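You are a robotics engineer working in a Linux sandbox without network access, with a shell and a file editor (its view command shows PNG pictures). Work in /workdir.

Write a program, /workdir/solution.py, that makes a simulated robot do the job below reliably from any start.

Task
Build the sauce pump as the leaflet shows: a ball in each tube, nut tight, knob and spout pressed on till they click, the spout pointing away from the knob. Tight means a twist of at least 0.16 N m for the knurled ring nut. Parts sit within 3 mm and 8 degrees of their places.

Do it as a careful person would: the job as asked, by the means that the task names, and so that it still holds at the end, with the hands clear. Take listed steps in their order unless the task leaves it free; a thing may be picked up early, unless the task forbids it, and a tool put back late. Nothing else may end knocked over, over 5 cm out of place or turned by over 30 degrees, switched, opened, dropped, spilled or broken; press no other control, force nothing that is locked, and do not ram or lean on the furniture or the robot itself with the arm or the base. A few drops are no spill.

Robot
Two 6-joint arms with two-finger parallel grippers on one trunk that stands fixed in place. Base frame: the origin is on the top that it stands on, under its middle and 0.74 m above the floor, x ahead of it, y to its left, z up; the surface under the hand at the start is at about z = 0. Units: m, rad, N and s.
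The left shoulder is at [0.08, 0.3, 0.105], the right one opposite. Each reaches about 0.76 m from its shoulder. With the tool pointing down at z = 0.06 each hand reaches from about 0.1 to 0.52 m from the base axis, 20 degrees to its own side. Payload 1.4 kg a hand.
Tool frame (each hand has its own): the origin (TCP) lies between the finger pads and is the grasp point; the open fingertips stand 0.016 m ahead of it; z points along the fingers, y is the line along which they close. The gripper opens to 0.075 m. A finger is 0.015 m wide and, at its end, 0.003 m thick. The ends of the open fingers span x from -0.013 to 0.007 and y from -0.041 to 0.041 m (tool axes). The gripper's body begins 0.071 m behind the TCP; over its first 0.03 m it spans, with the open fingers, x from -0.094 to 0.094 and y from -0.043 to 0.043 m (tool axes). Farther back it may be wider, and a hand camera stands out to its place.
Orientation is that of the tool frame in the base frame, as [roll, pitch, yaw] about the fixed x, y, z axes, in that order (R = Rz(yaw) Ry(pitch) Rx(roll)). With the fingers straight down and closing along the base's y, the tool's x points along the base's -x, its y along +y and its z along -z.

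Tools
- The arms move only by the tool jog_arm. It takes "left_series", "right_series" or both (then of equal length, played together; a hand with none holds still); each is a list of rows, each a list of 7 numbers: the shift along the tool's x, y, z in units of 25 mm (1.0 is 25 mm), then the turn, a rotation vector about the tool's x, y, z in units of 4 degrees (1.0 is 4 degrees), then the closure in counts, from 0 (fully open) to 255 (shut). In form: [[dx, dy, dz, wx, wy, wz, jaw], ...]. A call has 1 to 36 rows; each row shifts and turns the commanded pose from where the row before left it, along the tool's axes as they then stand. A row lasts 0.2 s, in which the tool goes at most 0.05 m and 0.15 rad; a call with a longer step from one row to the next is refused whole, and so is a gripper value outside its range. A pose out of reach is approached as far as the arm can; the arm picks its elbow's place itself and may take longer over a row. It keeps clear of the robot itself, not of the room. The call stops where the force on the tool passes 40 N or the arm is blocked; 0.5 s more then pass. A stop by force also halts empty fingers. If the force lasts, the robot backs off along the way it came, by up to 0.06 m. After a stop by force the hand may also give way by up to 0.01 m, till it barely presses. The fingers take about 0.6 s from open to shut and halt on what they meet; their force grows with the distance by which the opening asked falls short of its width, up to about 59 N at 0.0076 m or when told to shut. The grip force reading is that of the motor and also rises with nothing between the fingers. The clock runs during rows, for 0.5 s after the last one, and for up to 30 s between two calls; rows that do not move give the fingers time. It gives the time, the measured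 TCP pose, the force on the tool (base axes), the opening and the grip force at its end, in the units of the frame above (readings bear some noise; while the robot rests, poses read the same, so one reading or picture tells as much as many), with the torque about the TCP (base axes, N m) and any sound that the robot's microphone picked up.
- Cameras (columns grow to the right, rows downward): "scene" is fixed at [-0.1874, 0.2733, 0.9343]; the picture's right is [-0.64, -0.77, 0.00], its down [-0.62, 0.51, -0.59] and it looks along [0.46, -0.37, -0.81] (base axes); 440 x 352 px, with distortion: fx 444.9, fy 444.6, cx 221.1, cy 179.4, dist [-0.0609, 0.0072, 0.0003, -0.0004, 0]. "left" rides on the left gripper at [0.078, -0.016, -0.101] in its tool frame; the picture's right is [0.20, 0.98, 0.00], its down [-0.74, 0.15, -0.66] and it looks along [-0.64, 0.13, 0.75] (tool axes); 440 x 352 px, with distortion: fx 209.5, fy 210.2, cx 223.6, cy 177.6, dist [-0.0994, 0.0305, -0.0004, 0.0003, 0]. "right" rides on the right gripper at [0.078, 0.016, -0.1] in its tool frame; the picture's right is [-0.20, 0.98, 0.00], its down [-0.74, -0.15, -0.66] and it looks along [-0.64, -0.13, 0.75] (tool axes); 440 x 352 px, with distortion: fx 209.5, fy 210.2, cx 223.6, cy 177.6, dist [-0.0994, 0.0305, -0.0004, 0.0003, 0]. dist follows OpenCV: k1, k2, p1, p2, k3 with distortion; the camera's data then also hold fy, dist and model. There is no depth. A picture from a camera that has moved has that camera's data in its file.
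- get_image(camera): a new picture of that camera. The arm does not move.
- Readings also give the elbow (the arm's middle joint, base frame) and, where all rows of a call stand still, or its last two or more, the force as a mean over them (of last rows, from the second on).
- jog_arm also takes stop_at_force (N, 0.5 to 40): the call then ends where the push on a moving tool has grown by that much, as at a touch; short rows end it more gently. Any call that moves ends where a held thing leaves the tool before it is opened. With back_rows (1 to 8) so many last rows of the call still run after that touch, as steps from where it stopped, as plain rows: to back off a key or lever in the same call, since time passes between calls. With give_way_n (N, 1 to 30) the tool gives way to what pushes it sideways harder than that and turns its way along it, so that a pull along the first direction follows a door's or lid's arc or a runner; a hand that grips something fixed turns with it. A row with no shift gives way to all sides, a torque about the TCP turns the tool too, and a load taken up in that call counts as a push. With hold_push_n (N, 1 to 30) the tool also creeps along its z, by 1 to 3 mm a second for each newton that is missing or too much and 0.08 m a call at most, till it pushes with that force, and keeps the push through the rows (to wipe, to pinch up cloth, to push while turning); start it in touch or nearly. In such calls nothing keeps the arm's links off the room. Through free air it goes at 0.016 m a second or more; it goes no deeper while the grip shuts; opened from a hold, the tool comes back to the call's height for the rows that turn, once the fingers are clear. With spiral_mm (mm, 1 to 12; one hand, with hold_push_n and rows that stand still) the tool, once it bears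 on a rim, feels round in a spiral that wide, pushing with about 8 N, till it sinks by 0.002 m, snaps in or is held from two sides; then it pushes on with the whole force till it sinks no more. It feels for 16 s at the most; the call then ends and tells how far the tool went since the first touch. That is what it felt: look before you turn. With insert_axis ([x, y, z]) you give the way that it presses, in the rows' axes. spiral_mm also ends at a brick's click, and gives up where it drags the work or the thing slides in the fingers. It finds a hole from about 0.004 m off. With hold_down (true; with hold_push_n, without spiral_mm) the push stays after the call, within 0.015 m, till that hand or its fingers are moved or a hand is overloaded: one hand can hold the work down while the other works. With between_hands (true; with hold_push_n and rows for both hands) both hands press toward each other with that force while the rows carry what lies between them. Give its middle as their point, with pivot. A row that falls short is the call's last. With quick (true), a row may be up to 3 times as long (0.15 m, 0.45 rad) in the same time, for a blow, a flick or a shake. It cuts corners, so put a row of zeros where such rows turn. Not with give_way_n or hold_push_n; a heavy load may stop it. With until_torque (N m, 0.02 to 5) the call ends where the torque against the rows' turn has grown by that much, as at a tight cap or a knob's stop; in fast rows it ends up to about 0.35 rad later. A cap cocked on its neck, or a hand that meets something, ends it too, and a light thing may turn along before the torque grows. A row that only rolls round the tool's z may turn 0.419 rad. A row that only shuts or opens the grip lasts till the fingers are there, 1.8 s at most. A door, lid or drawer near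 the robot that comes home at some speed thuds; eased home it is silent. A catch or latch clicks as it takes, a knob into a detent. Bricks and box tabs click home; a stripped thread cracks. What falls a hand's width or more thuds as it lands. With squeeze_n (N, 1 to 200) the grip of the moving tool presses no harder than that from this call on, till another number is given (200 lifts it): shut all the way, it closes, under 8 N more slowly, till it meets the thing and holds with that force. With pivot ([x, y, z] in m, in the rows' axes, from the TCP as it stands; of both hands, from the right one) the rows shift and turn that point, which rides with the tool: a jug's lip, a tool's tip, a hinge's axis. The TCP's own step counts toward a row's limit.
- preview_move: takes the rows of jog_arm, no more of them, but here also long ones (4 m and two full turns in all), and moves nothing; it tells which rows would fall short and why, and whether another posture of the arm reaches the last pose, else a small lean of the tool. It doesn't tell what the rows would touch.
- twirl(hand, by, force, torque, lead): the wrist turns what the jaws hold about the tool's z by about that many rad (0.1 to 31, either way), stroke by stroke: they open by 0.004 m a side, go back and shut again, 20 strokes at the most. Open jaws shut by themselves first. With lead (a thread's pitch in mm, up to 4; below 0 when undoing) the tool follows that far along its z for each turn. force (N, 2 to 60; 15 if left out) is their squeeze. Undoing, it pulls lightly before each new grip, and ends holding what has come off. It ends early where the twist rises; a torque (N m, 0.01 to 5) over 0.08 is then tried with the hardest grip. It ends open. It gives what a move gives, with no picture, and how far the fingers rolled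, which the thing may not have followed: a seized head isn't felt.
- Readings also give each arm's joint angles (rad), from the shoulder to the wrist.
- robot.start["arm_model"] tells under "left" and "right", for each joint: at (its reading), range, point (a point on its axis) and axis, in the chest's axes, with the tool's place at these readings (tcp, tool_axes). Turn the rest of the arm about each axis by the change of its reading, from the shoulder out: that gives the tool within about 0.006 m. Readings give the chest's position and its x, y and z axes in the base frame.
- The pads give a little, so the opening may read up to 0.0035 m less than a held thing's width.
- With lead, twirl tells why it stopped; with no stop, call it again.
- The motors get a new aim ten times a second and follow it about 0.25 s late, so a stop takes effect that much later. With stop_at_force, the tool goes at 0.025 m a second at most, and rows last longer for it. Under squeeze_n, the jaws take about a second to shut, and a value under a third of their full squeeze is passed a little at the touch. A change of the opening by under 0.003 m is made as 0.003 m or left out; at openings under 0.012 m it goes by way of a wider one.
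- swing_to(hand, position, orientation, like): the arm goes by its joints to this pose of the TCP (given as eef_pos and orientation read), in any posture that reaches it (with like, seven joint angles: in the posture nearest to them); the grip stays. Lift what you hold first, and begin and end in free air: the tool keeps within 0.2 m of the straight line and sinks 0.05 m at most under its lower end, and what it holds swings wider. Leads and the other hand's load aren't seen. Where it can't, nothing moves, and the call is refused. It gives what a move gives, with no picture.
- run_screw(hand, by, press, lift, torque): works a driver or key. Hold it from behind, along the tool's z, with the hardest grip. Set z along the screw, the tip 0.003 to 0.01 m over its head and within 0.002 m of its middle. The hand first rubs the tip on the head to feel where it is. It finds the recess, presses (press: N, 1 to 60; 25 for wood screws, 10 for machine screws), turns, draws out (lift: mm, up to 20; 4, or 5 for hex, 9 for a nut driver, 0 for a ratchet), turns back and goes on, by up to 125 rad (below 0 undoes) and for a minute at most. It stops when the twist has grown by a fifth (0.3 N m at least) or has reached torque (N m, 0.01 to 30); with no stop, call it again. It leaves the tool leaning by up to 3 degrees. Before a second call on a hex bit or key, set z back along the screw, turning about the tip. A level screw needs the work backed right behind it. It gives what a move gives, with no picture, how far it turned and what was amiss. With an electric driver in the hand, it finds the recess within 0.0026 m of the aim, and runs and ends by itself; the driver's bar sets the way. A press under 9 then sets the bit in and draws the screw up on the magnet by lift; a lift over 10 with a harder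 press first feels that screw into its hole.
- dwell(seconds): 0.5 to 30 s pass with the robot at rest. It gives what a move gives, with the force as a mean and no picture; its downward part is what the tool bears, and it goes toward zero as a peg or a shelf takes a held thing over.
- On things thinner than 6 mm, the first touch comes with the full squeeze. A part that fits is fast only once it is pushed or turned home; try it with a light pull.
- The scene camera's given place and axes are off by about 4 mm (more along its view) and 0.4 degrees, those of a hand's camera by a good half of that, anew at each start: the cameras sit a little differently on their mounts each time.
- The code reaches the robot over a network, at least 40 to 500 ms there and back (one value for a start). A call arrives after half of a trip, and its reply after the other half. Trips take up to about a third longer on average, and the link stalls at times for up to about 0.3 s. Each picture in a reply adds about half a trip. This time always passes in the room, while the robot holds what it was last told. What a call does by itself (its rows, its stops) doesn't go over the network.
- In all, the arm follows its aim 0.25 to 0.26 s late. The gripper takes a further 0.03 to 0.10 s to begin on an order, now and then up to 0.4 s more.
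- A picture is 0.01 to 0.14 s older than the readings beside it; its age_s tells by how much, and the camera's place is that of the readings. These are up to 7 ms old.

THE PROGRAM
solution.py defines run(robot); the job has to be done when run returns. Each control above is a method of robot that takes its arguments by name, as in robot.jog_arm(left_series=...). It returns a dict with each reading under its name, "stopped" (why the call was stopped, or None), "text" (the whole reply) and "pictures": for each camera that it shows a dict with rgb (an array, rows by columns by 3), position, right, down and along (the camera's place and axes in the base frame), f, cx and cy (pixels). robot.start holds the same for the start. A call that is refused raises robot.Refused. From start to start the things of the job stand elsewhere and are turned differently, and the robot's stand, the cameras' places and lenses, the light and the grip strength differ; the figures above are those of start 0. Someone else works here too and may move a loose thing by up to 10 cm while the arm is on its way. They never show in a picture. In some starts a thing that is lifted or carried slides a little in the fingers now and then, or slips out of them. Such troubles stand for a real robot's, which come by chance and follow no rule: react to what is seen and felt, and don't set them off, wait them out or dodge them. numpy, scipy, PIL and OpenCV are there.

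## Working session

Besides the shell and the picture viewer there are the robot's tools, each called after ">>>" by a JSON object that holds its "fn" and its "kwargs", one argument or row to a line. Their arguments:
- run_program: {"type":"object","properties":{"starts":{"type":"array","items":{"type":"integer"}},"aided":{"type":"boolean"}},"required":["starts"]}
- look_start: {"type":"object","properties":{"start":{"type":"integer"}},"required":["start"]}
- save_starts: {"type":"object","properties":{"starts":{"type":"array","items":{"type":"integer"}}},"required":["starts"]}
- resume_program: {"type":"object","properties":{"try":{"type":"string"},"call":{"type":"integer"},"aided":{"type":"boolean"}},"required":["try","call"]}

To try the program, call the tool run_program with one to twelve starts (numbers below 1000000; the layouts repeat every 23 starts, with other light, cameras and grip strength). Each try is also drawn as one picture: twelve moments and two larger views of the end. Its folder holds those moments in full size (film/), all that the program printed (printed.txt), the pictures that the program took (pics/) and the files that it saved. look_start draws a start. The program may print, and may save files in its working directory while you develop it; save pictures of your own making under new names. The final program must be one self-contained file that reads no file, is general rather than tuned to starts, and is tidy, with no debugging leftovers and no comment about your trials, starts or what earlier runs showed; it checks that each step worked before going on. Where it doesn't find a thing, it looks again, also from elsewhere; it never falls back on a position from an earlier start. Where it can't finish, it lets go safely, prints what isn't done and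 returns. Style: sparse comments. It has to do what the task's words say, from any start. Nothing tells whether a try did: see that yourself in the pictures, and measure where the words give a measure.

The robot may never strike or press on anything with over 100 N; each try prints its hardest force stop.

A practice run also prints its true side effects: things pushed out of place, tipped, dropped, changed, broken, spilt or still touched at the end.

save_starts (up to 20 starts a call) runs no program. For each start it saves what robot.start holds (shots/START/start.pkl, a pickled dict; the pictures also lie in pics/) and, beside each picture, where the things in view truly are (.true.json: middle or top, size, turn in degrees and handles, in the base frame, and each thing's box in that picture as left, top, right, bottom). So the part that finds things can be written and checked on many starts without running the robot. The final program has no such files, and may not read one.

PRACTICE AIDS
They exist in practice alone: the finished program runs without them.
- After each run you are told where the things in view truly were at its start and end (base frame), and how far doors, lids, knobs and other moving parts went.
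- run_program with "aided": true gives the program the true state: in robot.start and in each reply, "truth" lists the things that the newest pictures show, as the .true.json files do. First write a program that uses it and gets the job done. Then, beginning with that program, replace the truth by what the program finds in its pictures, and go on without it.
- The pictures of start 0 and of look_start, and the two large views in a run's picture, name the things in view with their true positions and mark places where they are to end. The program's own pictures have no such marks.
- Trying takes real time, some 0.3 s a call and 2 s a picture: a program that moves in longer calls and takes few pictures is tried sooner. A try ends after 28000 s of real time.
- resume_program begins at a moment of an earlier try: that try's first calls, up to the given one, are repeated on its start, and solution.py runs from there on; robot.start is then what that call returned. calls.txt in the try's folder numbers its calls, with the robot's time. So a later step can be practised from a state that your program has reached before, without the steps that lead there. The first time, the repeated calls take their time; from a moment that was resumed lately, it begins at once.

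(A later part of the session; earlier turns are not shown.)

```bash
cd /workdir; cat src/10_geometry.py src/20_shapes.py src/30_parts.py
```

```text
"""Builds the sauce pump.

The hand cameras fit the outlines of the parts. One Kalman filter holds the parts' places together with the
errors of the arms, so every picture also calibrates the arm that took it. Lengths are in m, shapes in mm.
"""
import contextlib
import functools

import cv2
import numpy as np
from scipy.linalg import block_diag
from scipy.sparse.csgraph import dijkstra
from scipy.spatial import ConvexHull, cKDTree
from scipy.spatial.transform import Rotation

cv2.setNumThreads(1)
RANDOM = np.random.default_rng(0)
UP = np.array([0.0, 0.0, 1.0])


class Trouble(Exception):
    """A step went wrong in a way that a new attempt may mend."""


class Spoilt(Trouble):
    """A step went wrong for good."""


# ---------------------------------------------------------------- geometry

def size(v):
    return np.sqrt((np.asarray(v) ** 2).sum(-1))


def unit(v):
    return v / np.maximum(size(v), 1e-12)[..., None]


def pose(p=(0, 0, 0), R=np.eye(3)):
    p, R = np.asarray(p, float), np.asarray(R, float)
    T = np.zeros(np.broadcast_shapes(p.shape[:-1], R.shape[:-2]) + (4, 4))
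    T[..., :3, :3], T[..., :3, 3], T[..., 3, 3] = R, p, 1
    return T


def shift(x=0.0, y=0.0, z=0.0):
    return pose(np.stack(np.broadcast_arrays(x, y, z), -1))


def about(axis, angle):
    T = np.zeros(np.shape(angle) + (4, 4))
    i, j = (axis + 1) % 3, (axis + 2) % 3
    T[..., axis, axis] = T[..., 3, 3] = 1
    T[..., i, i] = T[..., j, j] = np.cos(angle)
    T[..., j, i] = np.sin(angle)
    T[..., i, j] = -T[..., j, i]
    return T


def inv(T):
    R = np.swapaxes(T[..., :3, :3], -1, -2)
    return pose(-(R @ T[..., :3, 3:])[..., 0], R)


def put(T, P):
    """Points P (one, or rows of them) carried by the poses T."""
    if np.ndim(P) == 1:
        return T[..., :3, :3] @ P + T[..., :3, 3]
    return P @ np.swapaxes(T[..., :3, :3], -1, -2) + T[..., None, :3, 3]


def rotation(v):
    return Rotation.from_rotvec(np.reshape(v, (-1, 3))).as_matrix().reshape(np.shape(v) + (3,))


def nudge(T, x):
    """T shifted by x[:3] and turned about its own origin by x[3:]."""
    return pose(T[..., :3, 3] + x[..., :3], rotation(x[..., 3:]) @ T[..., :3, :3])


def gap(A, B):
    """The nudge that takes A to B."""
    R = B[..., :3, :3] @ np.swapaxes(A[..., :3, :3], -1, -2)
    turn = Rotation.from_matrix(R.reshape(-1, 3, 3)).as_rotvec().reshape(R.shape[:-1])
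    return np.concatenate([B[..., :3, 3] - A[..., :3, 3], turn], -1)


def lever(r):
    """Takes a nudge about one point to the same motion about a point r farther on."""
    G = np.eye(6)
    G[:3, 3:] = np.cross(np.eye(3), r).T
    return G


def grid(*axes):
    return np.stack(np.meshgrid(*axes, indexing="ij"), -1).reshape(-1, len(axes))


def all_round(n):
    return np.arange(n) * 2 * np.pi / n


def globe(n):
    z, a = np.linspace(1, -1, 2 * n + 1)[1::2], np.arange(n) * np.pi * (3 - np.sqrt(5))
    return np.c_[np.sqrt(1 - z * z) * np.cos(a), np.sqrt(1 - z * z) * np.sin(a), z]


def yaw(T):
    return np.arctan2(T[..., 1, 0], T[..., 0, 0])


def lean(T):
    return np.arccos(np.clip(T[..., 2, 2], -1, 1))


DIRECTIONS = globe(110)


# ---------------------------------------------------------------- shapes

def circle(r, z, x=0.0, y=0.0, n=32):
    return np.c_[x + r * np.cos(all_round(n)), y + r * np.sin(all_round(n)), np.full(n, z)]


def lathe(profile, x=0.0, y=0.0, n=32):
    return np.array([circle(max(r, 1e-3), z, x, y, n) for r, z in profile])


def rounded(hx, hy, r, z):
    a = np.concatenate([np.linspace(k, k + 1, 6) for k in range(4)]) * np.pi / 2
    sx, sy = np.repeat([1, -1, -1, 1], 6), np.repeat([1, 1, -1, -1], 6)
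    return np.c_[sx * (hx - r) + r * np.cos(a), sy * (hy - r) + r * np.sin(a), np.full(24, z)]


def capped(rings):
    ends = [ring.mean(0) + (ring - ring.mean(0)) * 1e-4 for ring in (rings[0], rings[-1])]
    return np.array([ends[0], *rings, ends[1]])


def block(lo, hi):
    ring = np.array([[hi[0], hi[1]], [lo[0], hi[1]], [lo[0], lo[1]], [hi[0], lo[1]]], float)
    return capped([np.c_[ring, np.full(4, z)] for z in (lo[2], hi[2])])


def pipe(path, r, n=16):
    """Rings round a path that lies in the x-z plane."""
    leg = unit(np.diff(path, axis=0))
    along = unit(np.vstack([leg[:1], leg[:-1] + leg[1:], leg[-1:]]))
    ring = circle(r, 0, n=n)
    return np.array([[x, 0, z] + np.outer(ring[:, 0], [tz, 0, -tx]) + np.outer(ring[:, 1], [0, 1, 0])
                     for (x, z), (tx, tz) in zip(path, along)])


def bent(corners, fillets):
    corners, t = np.array(corners, float), np.linspace(0, 1, 5)[:, None]
    bends = [(1 - t) ** 2 * (b + unit(a - b) * k) + 2 * t * (1 - t) * b + t * t * (b + unit(c - b) * k)
             for a, b, c, k in zip(corners, corners[1:], corners[2:], fillets)]
    return np.vstack([corners[:1], *bends, corners[-1:]])


def spread(a, b, step):
    """For each line from a to b, points about a step apart, and the line that each belongs to."""
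    count = np.maximum(np.round(size(b - a) / step), 1).astype(int)
    i = np.repeat(np.arange(len(a)), count)
    part = (np.arange(len(i)) - np.repeat(np.cumsum(count) - count, count) + 0.5) / count[i]
    return a[i] + (b - a)[i] * part[:, None], i, (size(b - a) / count)[i]


def thinned(P, step):
    return P[np.unique(np.round(P / step).astype(int), axis=0, return_index=True)[1]]


class Shape:
    """Skins stretched over rings, with the edges that a camera can see of them."""

    def __init__(self, skins, layer="fine", step=2.5):
        self.layer, lines, faces = layer, [], []
        for g in skins:
            h = np.roll(g, -1, 1)
            n = unit(np.cross(h[1:] - g[:-1], g[1:] - h[:-1]))
            wide = size(h - g) > 0.05
            lines.append([v[wide[1:-1]] for v in (g[1:-1], h[1:-1], n[:-1], n[1:])])
            lines.append([v[wide[1:] & wide[:-1]] for v in (g[:-1], g[1:], n, np.roll(n, 1, 1))])
            faces += [np.stack(t, 2).reshape(-1, 3, 3) for t in ((g[:-1], h[:-1], h[1:]), (g[:-1], h[1:], g[1:]))]
        a, b, n1, n2 = (np.vstack(v) for v in zip(*lines))
        folded = (n1 * n2).sum(1) < 0.99999
        a, b, n1, n2 = a[folded], b[folded], n1[folded], n2[folded]
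        self.P, i, self.length = spread(a / 1000, b / 1000, step / 1000)
        self.tangent, self.n1, self.n2 = unit(b - a)[i], n1[i], n2[i]
        self.sharp = ((self.n1 * self.n2).sum(1) < 0.8) & (layer != "filled")
        faces = np.vstack(faces) / 1000
        n = np.cross(faces[:, 1] - faces[:, 0], faces[:, 2] - faces[:, 0])
        self.faces, self.normals, self.areas = (v[size(n) > 1e-7] for v in (faces, unit(n), size(n) / 2))
        self.middle = (self.P.min(0) + self.P.max(0)) / 2
        self.radius = size(self.P - self.middle).max()

    def surface(self, n):
        """Points strewn evenly over the shape, with their normals."""
        i = RANDOM.choice(len(self.faces), n, p=self.areas / self.areas.sum())
        return (RANDOM.dirichlet(np.ones(3), n)[..., None] * self.faces[i]).sum(1), self.normals[i]

    def hides(self, eye, P, slack=0.0015):
        """Which of the points P the shape hides from the eye, all in the shape's frame."""
        rays = P - eye
        far = size(rays)
        near = size(np.cross(rays, self.middle - eye)) < self.radius * far
        hidden = np.zeros(len(P), bool)
        if near.any():
            faces = self.faces[((eye - self.faces[:, 0]) * self.normals).sum(1) > 1e-5] - eye
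            w = np.linalg.inv(faces).transpose(2, 0, 1).astype(np.float32) @ rays[near].T.astype(np.float32)
            hidden[near] = ((w.min(0) >= 0) & (w.sum(0) > 1 + slack / far[near])).any(0)
        return hidden

    def edges(self, eye):
        front1, front2 = (((eye - self.P) * n).sum(1) > 0 for n in (self.n1, self.n2))
        i = np.flatnonzero((front1 != front2) | (self.sharp & front1))
        return i[~self.hides(eye, self.P[i])]


# ---------------------------------------------------------------- the parts

BIG_TUBE, SMALL_TUBE, TUBE_TOP = -0.0309, 0.0343, 0.130
CROCK_TOP, CROCK_FLOOR = 0.110, 0.008
PEGS = np.array([(-90, 35, 9.3, 27), (-25, 35, 10.5, 27), (-95, -40, 6, 16), (-45, -40, 6, 16), (15, -40, 5, 17),
                 (80, -40, 5, 17)])


def crock_skins():
    profile = ((2, 0), (0, 2), (0, 108.2), (0.7, 109.4), (2, 110), (3.9, 110), (5.2, 109.4), (5.9, 108.2), (5.9, 6))
    return [np.array([rounded(75 - i, 50 - i, 15 - i, z) for i, z in profile])]


def body_skins():
    big, small = BIG_TUBE * 1000, SMALL_TUBE * 1000
    a, b = np.linspace(1.525, 2 * np.pi - 1.525, 18), np.linspace(-1.525, 1.525, 14)
    foot = np.c_[np.r_[big + 20 * np.cos(a), small + 17 * np.cos(b)], np.r_[20 * np.sin(a), 17 * np.sin(b)]]
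    return [capped([np.c_[foot, np.full(32, z)] for z in (0, 15)]),
            lathe([(18, 15), (18, 130), (14.8, 130), (14.8, 15)], big),
            lathe([(10.9, 15), (10.9, 130), (7.8, 130), (7.8, 15)], small)]


def lid_skins():
    return [block((-76, -51, 0), (76, 51, 2)), block((-40, 48.6, 2), (40, 51, 17)),
            block((-40, -51, 2), (40, -48.6, 17)),
            lathe([(20, 2), (19, 2), (19, 0)], -30), lathe([(13.2, 2), (12.2, 2), (12.2, 0)], 35)]


def spout_skins():
    path = bent([(0, 36.6), (0, 61.2), (57.5, 69.2), (69.9, 50.8)], (13.2, 9.5))
    tip = path[-1] + unit(path[-1] - path[-2]) * 9.8
    return [lathe([(11.2, 8), (12.4, 0), (15, 0), (15, 29.8), (5.4, 36.6), (5.4, 36.7)]), pipe(path, 5.4),
            capped(pipe(np.array([path[-1], tip]), 6))]


def leaflet_skins():
    return [put(shift(0, -96, 4.7) @ about(0, np.radians(60)), block((-210, 0, -3), (210, 301.4, 0)))]


def board_skins():
    pegs = [lathe([(r, 10), (r, z), (0, z)], x, y, 16) for x, y, r, z in PEGS]
    return [block((-125, -70, 0), (125, 70, 10))] + pegs


class Kind:
    """What is known of a sort of part. Its origin is at its foot and its z points up when it stands.

    rests: the ways it may lie, as (axis, degrees about it, spread in rad). turning: the hold to turn or press it by.
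    least: the share of its outline that a picture has to confirm.
    """

    def __init__(self, name, skins, colour, rests, holds=(), turning=None, mass=0.01, squeeze=0, lathed=False, flips=False,
                 least=0.3, layer="fine"):
        self.name, self.colour, self.holds, self.turning = name, colour, holds, turning
        self.mass, self.squeeze, self.lathed, self.flips, self.least = mass, squeeze, lathed, flips, least
        self.shape = Shape(skins, layer)
        self.rests = np.array([about(axis, np.radians(angle)) for axis, angle, _ in rests])
        self.wobble = np.array([rest[2] for rest in rests])
        step = float(np.clip(self.shape.radius / 20, 0.002, 0.01))
        strewn = self.shape.surface(int(4 * self.shape.areas.sum() / step ** 2))[0]
        self.points = np.vstack([thinned(self.shape.P, 0.002), thinned(strewn, step)])
        self.hull = thinned(self.points, max(0.008, self.shape.radius / 8))
        self.corners = self.points[np.unique((self.points @ DIRECTIONS.T).argmax(0))]

    @functools.cache
    def aspect(self, direction):
        """Samples as seen from a direction: edges, points a little along them, the surface and a halo round it."""
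        shape = self.shape
        eye = shape.middle + DIRECTIONS[direction] * (0.3 + shape.radius)
        i, face = RANDOM.permutation(shape.edges(eye)), shape.surface(300)[0]
        halo = shape.P[np.resize(i, 400)]
        halo = halo + unit(np.cross(halo - eye, RANDOM.normal(size=(400, 3)))) * (0.004 + 0.06 * shape.radius)
        beside = [~shape.hides(eye, 2 * (halo + k * (shape.P[np.resize(i, 400)] - halo)) - eye) for k in (0, 0.7)]
        groups = (shape.P[i], shape.P[i] + shape.tangent[i] * 0.001, face[~shape.hides(eye, face)], halo[np.all(beside, 0)])
        return np.float32([np.resize(group, (48, 3)) for group in groups])


class Hold:
    """A place to grip: the fingers close across the z of its frame, or only along its y if it is flat.

    They may reach `below` under its origin; `deepest` is how far up the pads it may come. A weak hold only does for
    moving a thing about on the table.
    """

    def __init__(self, frame, width, below, deepest=0.0, cost=0.0, flat=False, weak=False):
        self.frame, self.cost, self.flat, self.weak = pose(frame[:3, 3] / 1000, frame[:3, :3]), cost, flat, weak
        self.width, self.below, self.deepest = width / 1000, below / 1000, deepest / 1000


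STANDING, LYING, LEANING, HEAD_DOWN = (0, 0, 0), (0, 90, 0.1), (0, 40, 0.15), (0, 180, 0)
CROCK = Kind("crock", crock_skins(), "tan", [STANDING])
BOARD = Kind("board", board_skins(), "tan", [STANDING], least=0.45)
LEAFLET = Kind("leaflet", leaflet_skins(), "white", [STANDING], least=0.7)
BODY = Kind("body", body_skins(), "steel", [STANDING, LYING, (0, -90, 0.1)], mass=0.2, squeeze=200,
            holds=[Hold(shift(x, 0, z), width, 30, cost=(x > 0) / 2 + (z < 118))
                   for x, width in ((-30.9, 36), (34.3, 21.8)) for z in (118, 70)])
LID = Kind("lid", lid_skins(), "steel", [STANDING], mass=0.12, squeeze=200,
           holds=[Hold(shift(x, y, 11), 2.4, 7.5, cost=abs(x) / 50, flat=True) for x in (-15, 0, 15) for y in (-49.8, 49.8)])
SPOUT = Kind("spout", spout_skins(), "steel", [(0, 105, 0.15), (0, -105, 0.15), (1, 42, 0.1)], mass=0.06, squeeze=200,
             holds=[Hold(shift(z=17), 30, 17, 2), Hold(shift(20, 0, 64) @ about(1, 1.43), 10.8, 99, 4, 1.5, weak=True)],
             turning=Hold(shift(9, 0, 56), 10.8, 16, flat=True), least=0.25)
SPRING = Kind("spring", [lathe([(0, 0), (12.5, 0), (12.5, 50), (0, 50)])], "steel", [STANDING, LYING], lathed=True,
              flips=True, squeeze=25, least=0.25, layer="filled", holds=[Hold(shift(z=40), 26, 12, 2)])
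BALL = Kind("ball", [lathe([(0, 0)] + [(5.6 * np.sin(t), 7 - 5.6 * np.cos(t)) for t in np.linspace(0.6, np.pi, 11)], n=24)],
            "steel", [STANDING], lathed=True, squeeze=20, least=0.25, layer="matte", holds=[Hold(shift(z=6.4), 12.8, 6.4)])
PLUNGER = Kind("plunger", [lathe([(0, 0), (14.1, 0), (14.1, 15.5), (6, 15.5), (6, 113.5), (4.5, 115), (0, 115)])],
               "steel", [STANDING, LYING], lathed=True, mass=0.08, squeeze=200,
               holds=[Hold(shift(z=102), 12, 30), Hold(shift(z=85), 12, 10, cost=0.5)])
NUT = Kind("nut", [lathe([(0, 0), (23.9, 0), (23.9, 22.2), (22.1, 24), (6.4, 24), (6.4, 14)])], "steel", [STANDING],
           lathed=True, mass=0.06, squeeze=40, holds=[Hold(shift(z=13), 47.8, 12)], turning=Hold(shift(z=25), 47.8, 24))
COLLAR = Kind("collar", [lathe([(7.1, 6.5), (7.1, 0), (12.8, 0), (12.8, 13), (7.1, 13), (7.1, 6.5)])], "white",
              [STANDING, LEANING, LYING], lathed=True, flips=True, squeeze=20, holds=[Hold(shift(z=7.5), 25.6, 6.5)])
KNOB = Kind("knob", [lathe([(0, 0), (11.2, 0), (11.2, 15), (20.2, 17), (20.2, 25), (15.6, 32), (0, 32)])], "red",
            [STANDING, (0, 60, 0.2), HEAD_DOWN], lathed=True, squeeze=200, holds=[Hold(shift(z=21), 40.4, 18, 2)],
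            turning=Hold(shift(z=21), 40.4, 18))


class Thing:
    """A part in the room. While a hand holds it, T is its pose in the tool frame."""

    def __init__(self, kind, T):
        self.kind, self.T, self.hand = kind, T, None
        self.missed_in = None  # the first view that showed its place empty
        self.blind_spots = []  # where a camera has wrongly missed it

    def where(self):
        return self.T if self.hand is None else self.hand.tool() @ self.T

    def miss(self, view):
        if not any(size(view.T[:3, 3] - eye) < 0.06 for eye in self.blind_spots):
            self.missed_in = self.missed_in or view
```

```bash
cd /workdir; cat src/40_arm.py src/70_room.py
```

```text
# ---------------------------------------------------------------- the arms

LINKS = np.array([0.02, 0.264, 0.245, 0.06, 0.074, 0.1663, 0.044])
LOW = np.array([-2.583, -1.535, 0.035, -1.535, 0.035, -2.059])
HIGH = np.array([3.019, 2.059, 3.054, 1.535, 3.106, 2.059])
STIFFNESS = np.array([80.0, 80, 80, 10, 10, 10])
FRICTION = np.array([5, 6, 9, -7, -6.5, 6.5]) / 1000  # as lag in rad; the signs make a shake cancel at the tool
SHAKE = np.geomspace(3.5, 1.5, 7) * (-1) ** np.arange(7)
SWEEP = np.array([0.4, 0.45, 0.4, 0.25, 0.2, 0.1])  # roughly how far the hand goes per rad of each joint
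OPEN = 0.075

# How far the true arm may be from its readings. The last two change as it moves.
DOUBTS = dict(zero=[0.01, 0.015, 0.02, 0.06, 0.025, 0.035], flex=[0.002, 0.003, 0.01], play=[0.002] * 3 + [0.005] * 3,
              links=[0.0015] * 7, base=[0.02] * 3 + [0.015] * 3, mount=[0.002] * 3 + [0.003] * 3,
              drift=[0.002] * 3 + [0.003] * 3, slack=[0.001] * 3 + [0.003] * 3)
DOUBT = np.concatenate(list(DOUBTS.values()))
SLOT = {name: slice(end - len(v), end)
        for (name, v), end in zip(DOUBTS.items(), np.cumsum([len(v) for v in DOUBTS.values()]))}

# Sections of a finger from its root to its tip: z, back and front x, thickness, gap to the pad's plane.
FINGER = np.array([[-66, -50, 13, 20, 3], [-55, -41, 7.8, 23.3, 3.5], [-18, -30.5, 7.8, 7.7, 0], [16, -7, 5.2, 2.3, 0]])


def finger_rings(swell):
    rings = capped([np.array([[f + swell, g, z], [f + swell, t + swell, z], [b - swell, min(t, 8) + swell, z],
                              [b - swell, 0, z]]) + [0, 0, swell] for z, b, f, t, g in FINGER])
    return rings, (rings * [1, -1, 1])[:, ::-1]


def finger_balls():
    balls = []
    for z in (14.5, 11, 7, 3, -1, -6, -11, -17, -24, -32, -41, -51, -60):
        back, front, thick = (np.interp(z, FINGER[:, 0], FINGER[:, k]) for k in (1, 2, 3))
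        r = max(thick / 2, 1.5)
        back = min(back, np.interp(z, [-58, -38, -18, 10], [-94, -58, -33, -11]))  # with the web behind the finger
        balls += [(x, r, z, r) for x in np.linspace(back + r, front - r, int((front - back) / (2 * r + 1)) + 1)]
    return np.array(balls) / 1000


FINGER_RINGS, FINGER_BALLS = finger_rings(0), finger_balls()
FINGERS, STOUT_FINGERS = ([Shape([rings]) for rings in finger_rings(swell)] for swell in (0, 1.2))
PALM = Shape([block((-94, -45, -104), (4, 45, -66)), block((-78, -34, -205), (-10, 34, -104)),
              block((4, -32, -125), (94, 32, -88))])
PALM_BALLS = np.array([(x, y, z, 9) for x, y, z in grid(np.linspace(-87, -1, 6), np.linspace(-36, 36, 5), [-77, -95])
                       if z > -80 or abs(y) > 30 or abs(x + 44) > 40]
                      + [(-44, 0, z, 37) for z in (-120, -145, -170)]
                      + [(x, 0, -118, 12) for x in (5, 25, 45, 65)]) / 1000
LIMB = Shape([block((-36, -36, -30), (36, 36, 290))])


def chain(side, q, links=LINKS):
    """The frames of upper arm, forearm, wrist and tool at the joint angles q."""
    q, L = np.moveaxis(q, -1, 0), np.moveaxis(links, -1, 0)
    upper = shift(0.06, 0.3 * side, 0.105) @ about(2, -side * q[0]) @ shift(L[0]) @ about(1, q[1])
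    fore = upper @ shift(z=L[1]) @ about(1, q[2])
    wrist = fore @ shift(-L[3], 0, L[2]) @ about(1, q[3])
    hand = wrist @ shift(z=L[4]) @ about(0, -side * (q[4] - np.pi / 2)) @ about(2, -side * q[5])
    return upper, fore, wrist, hand @ shift(L[6], 0, L[5])


def joints(side, T):
    """The joint angles at which the tool reads T; nan where it is out of reach."""
    w = put(T, np.array([-LINKS[6], 0, -LINKS[5]])) - [0.06, 0.3 * side, 0.105]
    heading = np.arctan2(w[..., 1], w[..., 0])
    M = about(2, -heading) @ T
    pitch = (np.arctan2(M[..., 0, 2], M[..., 2, 2]) + np.pi / 4) % (2 * np.pi) - np.pi / 4
    swing = -np.arcsin(np.clip(M[..., 1, 2], -1, 1))
    roll = yaw(about(0, -swing) @ about(1, -pitch) @ M)
    x, h = size(w[..., :2]) - LINKS[0] - LINKS[4] * np.sin(pitch), w[..., 2] - LINKS[4] * np.cos(pitch)
    a, b = LINKS[1], np.hypot(LINKS[2], LINKS[3])
    bend = (x * x + h * h - a * a - b * b) / (2 * a * b)
    bend = np.arccos(np.where(abs(bend) < 1, bend, np.nan))
    q2 = np.arctan2(x, h) - np.arctan2(b * np.sin(bend), a + b * np.cos(bend))
    q3 = bend + np.arctan2(LINKS[3], LINKS[2])
    return np.stack([-side * heading, q2, q3, pitch - q2 - q3, np.pi / 2 - side * swing, -side * roll], -1)


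def leeway(q):
    """How far the joints are from their stops, from a straight elbow and from a folded wrist."""
    room = np.minimum(q - LOW - [0, 0, 0.45, 0, 0.3, 0], HIGH - q - [0, 0, 0.2, 0, 0.3, 0]).min(-1)
    return np.nan_to_num(room, nan=-1.0)


def weight_torques(q):
    wrist = 1.5 * np.sin(q[..., 1:4].sum(-1)) * np.sin(q[..., 4])
    fore = q[..., 1] + q[..., 2]
    elbow = wrist + 4.6 * np.sin(fore) - 1.1 * np.cos(fore)
    return np.stack([elbow + 8 * np.sin(q[..., 1]), elbow, wrist], -1)


def seen_pose(picture):
    axes = np.c_[picture["right"], picture["down"], picture["along"]]
    return pose(picture["position"], Rotation.from_matrix(axes).as_matrix())


class Arm:
    """One arm: its calibration, and a drive that makes up for the friction and softness of its joints."""

    def __init__(self, robot, name):
        self.robot, self.name, self.side = robot, name, 1.0 if name == "left" else -1.0
        self.errors = np.zeros(len(DOUBT))
        self.way, self.bias, self.travelled = np.zeros(6), np.zeros(6), np.zeros(6)
        self.held, self.jaw, self.heard, self.q = None, 0.0, "", None
        self.read(robot.start)
        self.goal = self.aim = self.q
        self.trail, self.mishaps = [], []
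        self.aim_known, self.usable, self.parked, self.first_view = False, False, False, None
        self.mount = inv(chain(self.side, self.q)[3]) @ seen_pose(robot.start["pictures"][name])

    def read(self, reply):
        turn = Rotation.from_euler("xyz", reply[self.name + "_orientation"]).as_matrix()
        self.now_at(joints(self.side, pose(reply[self.name + "_eef_pos"], turn)))
        self.width = reply[self.name + "_gripper_width"]
        self.listen(reply)

    def listen(self, reply):
        self.heard += " ".join(line for line in reply["text"].splitlines() if line.startswith("heard"))

    def now_at(self, q):
        if self.q is not None:
            self.travelled += abs(q - self.q)
            self.way = np.clip(self.way + (q - self.q) / 0.005, -1, 1)
        self.q = q

    def frames(self, q, errors=None, way=0.0):
        e = self.errors if errors is None else errors
        true = q + e[..., SLOT["zero"]] + e[..., SLOT["drift"]] + e[..., SLOT["slack"]] + e[..., SLOT["play"]] * way
        true[..., 1:4] += e[..., SLOT["flex"]] * weight_torques(q)
        foot = shift(0.06, 0.3 * self.side)
        base = nudge(foot, e[..., SLOT["base"]]) @ inv(foot)
        return [base @ T for T in chain(self.side, true, LINKS + e[..., SLOT["links"]])]

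    def tool(self, errors=None):
        return self.frames(self.q, errors, self.way)[3]

    def eye(self, errors=None):
        """The camera in the tool frame."""
        return nudge(self.mount, (self.errors if errors is None else errors)[..., SLOT["mount"]])

    def solve(self, T, exact=True, way=0.0):
        """The joint readings at which the tool truly is at T."""
        foot = shift(0.06, 0.3 * self.side)
        rough = foot @ inv(nudge(foot, self.errors[SLOT["base"]]))
        want = joints(self.side, rough @ T)
        q = want - self.errors[SLOT["zero"]]
        for _ in range(2 * exact):
            q = q + want - joints(self.side, rough @ self.frames(q, way=way)[3])
        return q

    def balls(self, q, opening):
        """Spheres that cover the arm at the joint readings q: centres, radii and how many belong to the fingers."""
        upper, fore, wrist, tool = self.frames(q)
        along = np.linspace(0, 1, 7)[:, None]
        groups = [(tool @ shift(y=opening / 2), FINGER_BALLS), (tool @ shift(y=-opening / 2), FINGER_BALLS * [1, -1, 1, 1]),
                  (tool, np.vstack([PALM_BALLS, [*put(self.mount, -0.009 * UP), 0.021]])),
                  (wrist, np.array([[0, 0, 0, 0.04], [0, 0, 0.04, 0.036], [0.045, 0, 0.074, 0.04]])),
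                  (fore, along * [0, 0, 0.21, 0] + [-0.055, 0, 0.02, 0.038]),
                  (upper, along * [0, 0, 0.264, 0] + [0, 0, 0, 0.048])]
        centres = np.concatenate([put(T, b[:, :3]) for T, b in groups], -2)
        return centres, np.concatenate([b[:, 3] for _, b in groups]), 2 * len(FINGER_BALLS)

    def opening(self):
        return OPEN * (1 - self.jaw / 255)

    def load(self):
        return None if self.held is None else put(self.held.T, self.held.kind.hull)

    def fingers(self, shapes=FINGERS):
        return [(shape, shift(y=sign * self.width / 2)) for shape, sign in zip(shapes, (1, -1))]

    def solids(self):
        upper, fore, _, tool = self.frames(self.q, way=self.way)
        return ([(shape, tool @ T) for shape, T in self.fingers(STOUT_FINGERS)]
                + [(PALM, tool), (LIMB, upper), (LIMB, fore @ shift(-0.055))])

    def effort(self, q, force, point):
        """How far the joints' aims must lead for a force at a point of the tool frame."""
        P = put(chain(self.side, q[..., None, :] + np.vstack([np.zeros(6), np.eye(6) * 1e-5]))[3], point)
        return ((P[..., 1:, :] - P[..., :1, :]) * np.asarray(force)[..., None, :]).sum(-1) / 1e-5 / STIFFNESS

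    def sag(self, q):
        if self.held is None:
            return self.bias
        kind = self.held.kind
        return self.bias + self.effort(q, UP * 9.8 * kind.mass, put(self.held.T, kind.shape.middle))

    def synchronise(self):
        """Learns the commanded pose by naming one. Only in free air."""
        T = chain(self.side, self.q + self.sag(self.q))[3]
        self.read(self.robot.swing_to(hand=self.name, position=T[:3, 3].tolist(),
                                      orientation=Rotation.from_matrix(T[:3, :3]).as_euler("xyz").tolist()))
        self.aim, self.goal, self.aim_known = joints(self.side, T), self.q, True

    def send(self, aims, **options):
        aims = np.vstack([self.aim, np.clip(aims, LOW + 0.005, HIGH - 0.005)])
        T = chain(self.side, aims)[3]
        step = gap(T[:-1], T[1:])
        pieces = np.maximum(size(step[:, :3]) / 0.046, size(step[:, 3:]) / 0.14).astype(int) + 1
        aims = np.vstack([aims[:1]] + [np.linspace(a, b, n + 1)[1:] for a, b, n in zip(aims, aims[1:], pieces)])
        T = chain(self.side, aims)[3]
        rows = gap(np.eye(4), inv(T[:-1]) @ T[1:]) / np.repeat([0.025, np.radians(4)], 3)
        rows = np.c_[rows, np.full(len(rows), self.jaw)]
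        for first in range(0, len(rows), 36):
            reply = self.robot.jog_arm(**{self.name + "_series": rows[first:first + 36].tolist()}, **options)
            self.read(reply)
            if reply["stopped"] or "out of reach" in reply["text"]:
                self.goal = self.aim = self.q
                self.aim_known = False
                raise Trouble(f"the {self.name} arm {reply['stopped'] or 'fell short'}")
        self.aim = aims[-1]

    def drive(self, path, lead=0.0, shake=0.0, settle=False):
        """Goes through the joint readings of path, one a row. A shake frees the joints of their friction."""
        path = np.atleast_2d(path)
        if shake:
            extra = np.outer((-1) ** np.arange(len(path)), FRICTION) * shake
        else:
            extra = np.clip(np.diff(path, axis=0, prepend=self.goal[None]) / 0.001, -1, 1) * abs(FRICTION)
        aims = path + self.sag(path) + lead
        end = aims[-1] + np.outer(np.r_[SHAKE, 0] if settle else [0], FRICTION)
        self.goal = path[-1]
        self.trail.append(path)
        self.send(np.vstack([aims + extra, end if settle or shake else aims[-1] + extra[-1]]))
        if settle or shake:
            self.way = self.way / 2
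            self.travelled += 0.005

    def line(self, T, step=0.012, start=None):
        """The joint readings that take the tool straight to T."""
        start = self.frames(self.goal)[3] if start is None else start
        x = gap(start, T)
        n = int(max(size(x[:3]), size(x[3:]) * 0.15) / step) + 1
        path = self.solve(nudge(start, np.linspace(0, 1, n + 1)[1:, None] * x))
        if (leeway(path) < -0.02).any():
            raise Trouble(f"the {self.name} arm does not reach")
        return path

    def reach(self, T, tolerance=0.001, step=0.012):
        """Goes straight to T, in free air, and makes up for what the joints fall short."""
        self.drive(self.line(T, step), settle=True)
        for _ in range(3):
            short = self.solve(T, way=self.way) - self.q
            if size(gap(self.tool(), T)[:3]) < tolerance:
                break
            if size(gap(self.frames(self.q)[3], self.frames(self.q + self.bias + short)[3])[:3]) > 0.02:
                raise Trouble(f"the {self.name} hand meets something")
            self.bias = self.bias + 0.7 * short
            self.drive(self.goal, settle=True)

    def retrace(self):
        """Backs out to where the last long move ended."""
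        if not self.aim_known:
            self.synchronise()
        if self.trail:
            path = np.vstack(self.trail)[::-1]
            path = path[np.flatnonzero(size((path - path[0]) * SWEEP) < 0.004)[-1]:]
            self.bias = self.bias / 2
            self.drive(np.vstack([path[:-1:2], path[-1]]))
        self.trail = []

    def set_jaw(self, opening, squeeze=None):
        self.jaw = float(np.clip(255 * (1 - opening / OPEN), 0, 255))
        self.send(np.tile(self.aim, (1 if squeeze is None else 2, 1)), **({"squeeze_n": squeeze} if squeeze else {}))


# ---------------------------------------------------------------- moving about

POLE = np.array([[0, 0, 0.01, 0.062], [0, 0, 0.05, 0.045]] + [[-0.03, y, 0.03, 0.06] for y in np.linspace(-0.24, 0.24, 9)]
                + [[0.015 - 0.3 * z, 0, z, 0.028] for z in np.arange(0.08, 0.66, 0.03)])
TALLEST = 0.135


class Room(Belief):
    """Plans moves that keep clear of the things, the furniture and the robot."""

    def all_of(self, kind):
        return [t for t in self.things if t.kind is kind]

    def before_wall(self, P):
        """How far the points are in front of the leaflet's prop, behind which nothing is known."""
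        room = np.ones(P.shape[:-1])
        for leaflet in self.all_of(LEAFLET):
            room = 0.09 - (P - leaflet.T[:3, 3]) @ leaflet.T[:3, 1]
        return room

    def ground(self, P):
        height = np.zeros(P.shape[:-1])
        for board in self.all_of(BOARD):
            height += 0.01 * (abs((P - board.T[:3, 3]) @ board.T[:3, :2]) < [0.127, 0.072]).all(-1)
        return height

    def obstacles(self, arm, moved=None, parked=False):
        """A function that gives the clearance of the arm and its load at rows of joint readings.

        moved: other poses for some of the things, or None for those that are to be left out.
        """
        poses = {t: t.T for t in self.things if t.hand is None} | (moved or {})
        points = [put(T, t.kind.points) for t, T in poses.items() if T is not None]
        tree = cKDTree(np.vstack(points + [[[0, 0, -1]]]), balanced_tree=False)
        other = self.other(arm)
        robot = [POLE] + [[[0.06, 0.3 * a.side, z, 0.05] for z in (0.02, 0.06)] for a in self.arms]
        if not (parked and other.usable):
            centres, radii, fingers = other.balls(other.q, other.width)
            robot.append(np.c_[centres, np.maximum(radii, 0.01) + 0.025][np.r_[:fingers:9, fingers:len(radii)]])
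        robot = np.vstack(robot)
        robot_tree = cKDTree(robot[:, :3])

        def clearance(q, opening=None, load=None, floor=0.0, tips=0.0):
            """floor: a height to stay above. tips: how much nearer to the ground the fingers may come."""
            centres, radii, fingers = arm.balls(q, max(arm.width, arm.opening()) if opening is None else opening)
            is_finger = np.arange(len(radii)) < fingers
            radii = radii + 0.005 * ~is_finger + 0.002 * (is_finger & (radii > 0.006))
            shoulder = size(centres[:, -7:, None] - centres[:, None, [0, fingers // 2, -18]]).min((1, 2)) - 0.08
            height = centres[..., 2] - np.maximum(self.ground(centres) - tips * is_finger, np.c_[floor] - tips)
            if load is not None:
                carried = put(arm.frames(q)[3], load)
                centres, radii = np.concatenate([carried, centres], 1), np.r_[np.full(len(load), 0.002), radii]
                height = np.c_[carried[..., 2] - 0.5 * np.c_[floor], height]
            room = np.minimum(tree.query(centres, distance_upper_bound=0.08)[0], self.before_wall(centres))
            far, i = robot_tree.query(centres[:, :-7], 2, distance_upper_bound=0.15)
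            far = (far - np.r_[robot[:, 3], 0][i]).min(2) - 0.008
            room[:, :-7] = np.minimum(room[:, :-7], np.minimum(far, height[:, :-7]))
            return np.minimum((room - radii).min(1), shoulder)

        return clearance

    def route(self, arm, goal):
        """The corners of a short free way through random postures. Away from its ends it stays above all parts."""
        clearance, load = self.obstacles(arm), arm.load()
        nodes = ends = np.array([arm.goal, goal])
        at_ends, tools = clearance(ends, load=load) - 0.002, arm.frames(ends)[3]
        lowest = put(tools, np.zeros((1, 3)) if load is None else load)[..., 2].min(1)

        def margins(q):
            """The clearance at each of the joint readings, unless their nearness to an end excuses it."""
            away = size((arm.frames(q)[3][:, None, :3, 3] - tools[:, :3, 3])[..., :2])
            room = clearance(q, load=load, floor=np.clip((lowest - 0.1 + 1.2 * away).min(1), 0, TALLEST - 0.01))
            room[room >= (at_ends + 0.15 * size((q[:, None] - ends) * SWEEP)).min(1)] = np.inf
            return np.where(leeway(q) > min(0.02, leeway(ends).min() - 0.01), room, -1)

        def least(a, b):
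            q = np.linspace(a, b, int(size((b - a) * SWEEP) / 0.012) + 4)
            rough = margins(q[np.r_[2:len(q):7, -3]]).min()
            return rough if rough < 0.008 else margins(q).min()

        tested = {}
        for stray, margin in ((0, 0.018), (0.12, 0.018), (0.25, 0.015), (0.45, 0.012), (0.3, 0.009), (0.8, 0.009)):
            mix = np.clip(RANDOM.uniform(-0.4, 1.4, (90, 1)), 0, 1)
            q = ends[0] + mix * (ends[1] - ends[0]) + stray * RANDOM.normal([0, -0.9, 0, 0, 0, 0], 0.7, (90, 6))
            if not stray:
                leaned = ends[:, None] - np.outer([0.12, 0.25, 0.45], [0, 1, 0, -0.2, 0, 0])
                q = np.hstack([leaned, arm.solve(shift(z=np.array([0.03, 0.07, 0.12])) @ tools[:, None])]).reshape(-1, 6)
                q = q[np.isfinite(q).all(1)]
            nodes = np.vstack([nodes, q[margins(q) > margin][:18]])
            cost = size((nodes[:, None] - nodes) * SWEEP) + 0.03
            for (a, b), room in tested.items():
                cost[a, b] = cost[b, a] = cost[a, b] * (room > margin)
            for _ in range(130):
                before, way = dijkstra(cost, indices=0, return_predecessors=True)[1], [1]
                if before[1] < 0:
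                    break
                while way[0]:
                    way.insert(0, before[way[0]])
                for a, b in sorted(zip(way, way[1:]), key=min):
                    if (a, b) not in tested:
                        tested[a, b] = least(nodes[a], nodes[b])
                    if tested[a, b] <= margin:
                        cost[a, b] = cost[b, a] = 0
                        break
                else:
                    return nodes[way]
        raise Trouble(f"the {arm.name} arm finds no free way")

    def travel(self, arm, goal, settle=False):
        if not arm.aim_known:
            arm.synchronise()
        corners, path = self.route(arm, goal), []
        speed = 1.0 if arm.held is None else 0.7
        for a, b in zip(corners, corners[1:]):
            rows = int(max(size((b - a) * SWEEP) / 0.05, size(b - a) / 0.15) / speed) + 1
            t = np.linspace(0, 1, rows + 2)[1:]
            path.append(a + np.outer(t - np.sin(2 * np.pi * t) / 14, b - a))
        arm.parked, arm.bias = False, arm.bias / 2
        arm.trail = []
        try:
            arm.drive(np.vstack(path), settle=settle)
        finally:
            arm.trail = [arm.goal[None]]

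    def park(self, arm):
        if arm.usable and not arm.parked:
            q = np.array([self.stance(arm, heading) for heading in (-0.4, 0, 0.4, 0.8)])
            self.travel(arm, q[self.first_clear(arm, q, 0.03) or 0])
            arm.parked = True

    def outlooks(self, arm, targets, near, far, n=1500):
        """Random joint readings that put one of the targets into the clear part of the picture, and the cameras."""
        targets = targets[RANDOM.integers(len(targets), size=n)]
        heading = np.arctan2(targets[:, 1] - 0.3 * arm.side, targets[:, 0] - 0.06)
        a = RANDOM.uniform([-0.7, 1.6, -1, -2], [0.7, 3.3, 1, 2], (n, 4)).T
        camera = about(2, heading + a[0]) @ about(1, a[1]) @ about(0, a[2]) @ about(2, a[3]) @ arm.eye()
        spot = unit(RANDOM.uniform([-0.3, -0.6, 1], [0.3, -0.35, 1], (n, 3))) * RANDOM.uniform(near, far, (n, 1))
        camera[:, :3, 3] = targets - (camera[:, :3, :3] @ spot[..., None])[..., 0]
        q = arm.solve(camera @ inv(arm.eye()), exact=False)
        good = leeway(q) > 0.06
        return q[good], camera[good]

    def first_clear(self, arm, q, margin, floor=0.0):
        """The index of the first of the joint readings that has this margin, with the other arm parked."""
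        clearance = self.obstacles(arm, parked=True)
        for first in range(0, min(len(q), 200), 20):
            good = np.flatnonzero(clearance(q[first:first + 20], load=arm.load(), floor=floor) > margin)
            if len(good):
                return first + good[0]
        return None

    def stance(self, arm, heading, tilt=0.45, reach=0.2, height=0.25):
        """A posture with the hand drawn in over the arm's foot; a positive heading is toward the middle."""
        T = shift(0.06, 0.3 * arm.side) @ about(2, -arm.side * heading) @ shift(reach, 0, height) @ about(1, np.pi - tilt)
        return joints(arm.side, T)
```

```bash
cd /workdir; cat dev/pl.py; cat mk.sh build.sh; cat dev/p_main.py; ls; ls dev
```

```text
"""offline dry run of the job with the truth in place of pictures"""
from rp import *
from fake import Fake
import sys,time,traceback
class J(Job):
    def look(s,arm,focus=None): s.views.append(None);return True
    def sight(s,arm,t): s.views.append(None);return True
    def grip(s,arm,thing,G,hold):
        arm.jaw=255*(1-hold.width/OPEN);arm.width=hold.width;thing.lay,thing.hand,thing.hold,thing.contact,arm.held=thing.T,arm,hold,np.zeros(3),thing;thing.T=inv(G)
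    def tube_holds(s,*a): return True
    def refit(s,*a,**k): return False
    def hush(s): s.arms[0].heard=''
    def press(s,arm): s.arms[0].heard='snap'
    def inspect(s,t): pass
    def stroke(s,arm,path,tw):
        s.ns=getattr(s,'ns',0)+1;arm.drive(path)
        if s.ns==2: s.one(NUT).T=over(s.one(NUT).T,-.009)
        return s.ns>1,len(path)-1
    def round_grip(s,thing,c,turns):
        arm,G=Job.round_grip(s,thing,c,turns);s.note.append(f"R{np.degrees(turns[-1]):.0f}"+(f"{arm.name[0]}{180-np.degrees(lean(G[0])):.0f}" if arm else 'x'));return arm,G
    def has_hold(s,arm): return True
    def height(s,*a): return 0
    def touch_up(s,arm,thing,goal,tol): arm.drive(arm.line(goal()))
    def plan(s,thing,seat):
        r=Job.plan(s,thing,seat)
        if thing.hand is None: s.note.append(f"{r[0].name[0]}{180-np.degrees(lean(r[4].poses()[r[5]]@r[1])):.0f}"+('' if r[4] is seat else '~'))
        return r
def setup(n):
    j=J(Fake(n));j.rim=ConvexHull([[-.05,-.8],[.75,-.8],[.75,.55],[-.05,.55]]).equations;j.note=[]
    for a in j.arms: a.first_view=View(j.robot.start['pictures'][a.name],a,[]);a.usable=True;a.errors[:]=0;a.sag=lambda q:0;a.drive=(lambda a:lambda path,*x,**k:(setattr(a,'goal',np.atleast_2d(path)[-1]),setattr(a,'q',a.goal)))(a);a.set_jaw=(lambda a:lambda o,s=None:(setattr(a,'width',o if s is None else .046),setattr(a,'jaw',255*(1-o/OPEN))))(a);a.aim_known=True
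    tr=alltruth(n)
    try: tr=tr+[o for o in pickle.load(open('/workdir/dev/extra.pkl','rb'))[n%23] if not any(p['name']==o['name'] and size(np.subtract(p['centre'],o['centre']))<.004 for p in tr)]
    except Exception: pass
    for o in tr:
        k=KINDS.get(o['name'])
        if k is None: continue
        T=tpose(o)
        if k is BALL: T=shift(*o['centre'][:2],.01*(o['centre'][2]>.012))
        elif o['tilt']>3:
            R=about(2,np.radians(o['yaw']))@about(*((1,np.radians(o['tilt'])) if k is not SPOUT or o['tilt']<60 else (0,np.radians(o['tilt']))))
            T=shift(*(o['centre']-put(R,k.shape.middle)))@R;T=over(T,max(0,-put(T,k.corners)[:,2].min()))
        j.add(k,T,resting(.001))
    if not j.all_of(LEAFLET): j.add(LEAFLET,shift(.637,-.093)@about(2,np.radians(-75)),resting(.001))
    return j
if __name__=='__main__':
  for n in map(int,sys.argv[1:]):
    j=setup(n);t0=time.time();out=[]
    for name,step in j.steps()[1:]:
        j.note=[]
        try: step()
        except Trouble as e:
            j.note.append('!'+str(e)[4:])
            for a in j.arms:
                if a.held: j.things.remove(a.held);a.held=None
                a.goal=a.q=j.stance(a,0);a.parked=True
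        except (ValueError,IndexError) as e: j.note.append('?'+(str(e)[:30] if 'empty' not in str(e) else ''))
        out.append(name[:3]+':'+','.join(j.note))
    print(n,' '.join(out),round(time.time()-t0),flush=True)
#!/bin/bash
# mk.sh [run-folder step]: dev build, optionally resuming from a saved state
cd /workdir; if [ -n "$1" ]; then echo "RESUME=('/workdir/runs/$1/state$2.pkl',$2)" > dev/_r.py; grep "STEP $2 " runs/$1/dev.txt; else echo "RESUME=None" > dev/_r.py; fi
./build.sh dev/log.py dev/trace.py dev/_r.py ${MAIN:-dev/p_main.py}
#!/bin/bash
# build.sh [dev files...]: concatenates src into solution.py (and dev/core.py for offline use)
cd /workdir; cat src/*.py > dev/core.py; cat dev/core.py "$@" > solution.py

class Over(BaseException): pass
def run(robot):
    job=start_dev(robot,RESUME[0] if RESUME else None);rec=Job.recover
    def guard(f):
        def g(*a):
            if _R.t>3600: raise Over
            try: return f(*a)
            except Exception as e:
                say('TROUBLE',e if isinstance(e,Trouble) else ''.join(_tb.format_exc().splitlines(True)[-9:]));dump(job,f'trouble{_R.n}.pkl');notes.append(f'{k}:{str(e)[4:44]}');raise
        return g
    Job.recover=guard(rec);notes=[]
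    try:
        for k,(name,step) in enumerate(job.steps()):
            if RESUME and k<RESUME[1]: continue
            dump(job,f'state{k}.pkl');say('==== STEP',k,name)
            if job.attempt(guard(step),8): print('failed',name);break
            say('truth',truth_line())
            if k==0: say('things',[t.kind.name+_nm(t.T) for t in job.things])
    except Over: print('over',name)
    print('cpu',round(_time.process_time()),'calls',_R.n,notes[:8])
build.sh
dev
mk.sh
pics
runs
shots
solution.py
src
start0
v
_m.py
_r.py
_t.py
ba.py
ba2.py
ba7.pkl
ba7b.pkl
bl.py
bl2.py
boxcal.py
cal_cache.py
core.py
crops.py
e1.py
e2.py
ed.py
em.py
em2.py
em7.pkl
fake.py
fg.py
fing.py
fing2.py
fr.py
fr2.py
geo.py
h1.py
h2.py
h3.py
hx.py
hx2.py
ie.py
kin.py
lead.py
lg.sh
log.py
p_dith.py
p_exp.py
p_fric.py
p_grip.py
p_main.py
p_press.py
p_survey.py
pe.py
pl.py
poses7.pkl
py
rp.py
rv.py
s1.py
s2.py
s3.py
s4.py
s5.py
s6.py
s7.py
sh.py
shapes0.py
sl.py
sp.py
sp2.pkl
sp2.py
spb.py
spf.py
t1.py
t2.py
tr.py
trace.py
util.py
x_knob.py
x_nut.py
```

```bash
cd /workdir; ls runs; diff <(sed -n '/def push_home/,/def clear_hands/p' /tmp/src_023/90_job.py) /dev/null | cut -c3-
```

```text
002_start1
004_start0
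005_start0
006_start0
007_start0
008_start23
009_start0
009_start1
009_start3
009_start4
010_start0
012_start0
012_start3
012_start5
013_start0
013_start1
013_start10
013_start11
013_start2
013_start3
013_start4
013_start5
013_start6
013_start7
013_start8
013_start9
014_start0
014_start1
014_start3
014_start5
015_start0
015_start1
015_start3
015_start5
016_start1
016_start3
016_start4
016_start5
017_start1
018_start1
019_start1
020_start1
020_start3
020_start4
020_start5
020_start6
020_start8
021_start10
021_start11
021_start4
021_start5
021_start6
021_start7
021_start8
021_start9
022_start11
023_start1
36d0
    def push_home(self, thing):
        """Turns a thing that sits loosely on its post to the way the body points, if it has a way, and presses it on."""
        hold = thing.kind.holds[0]

        def lack():
            return 0.0 if thing.kind.lathed else float(yaw(inv(thing.where()) @ self.one(BODY).T))

        def centre():
            return put(thing.T, hold.frame[:3, 3])

        for _ in range(8):
            if not thing.kind.lathed:
                self.inspect(thing)
            if self.clicked() and abs(lack()) < 0.075:
                return
            for turn in lack() * np.array([1, 0.6, 0.3]):
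                arm, G = self.round_grip(thing, centre(), hold.width, np.linspace(0, turn, int(abs(turn) / 0.15) + 2))
                if arm:
                    break
            else:
                raise Trouble(f"no hand can grip the {thing.kind.name} in its place")
            nearly = abs(lack()) < 0.3
            self.come_over(arm, thing, shift(*centre()) @ G[0] @ shift(z=-0.02), hold.width + 0.02)
            self.touch_up(arm, thing, lambda: shift(*centre()) @ G[0], 0.0015)
            try:
                self.grip(arm, thing, inv(thing.T) @ shift(*centre()) @ G[0], hold)
                self.swivel(arm, lack() if nearly else turn)
                if nearly:
                    self.press(arm)
            finally:
                self.release(arm, hold.width + 0.02)
                self.withdraw(arm)
                self.unsettle()
        raise Trouble(f"the {thing.kind.name} does not click on as it should")

    def clear_hands(self):
```

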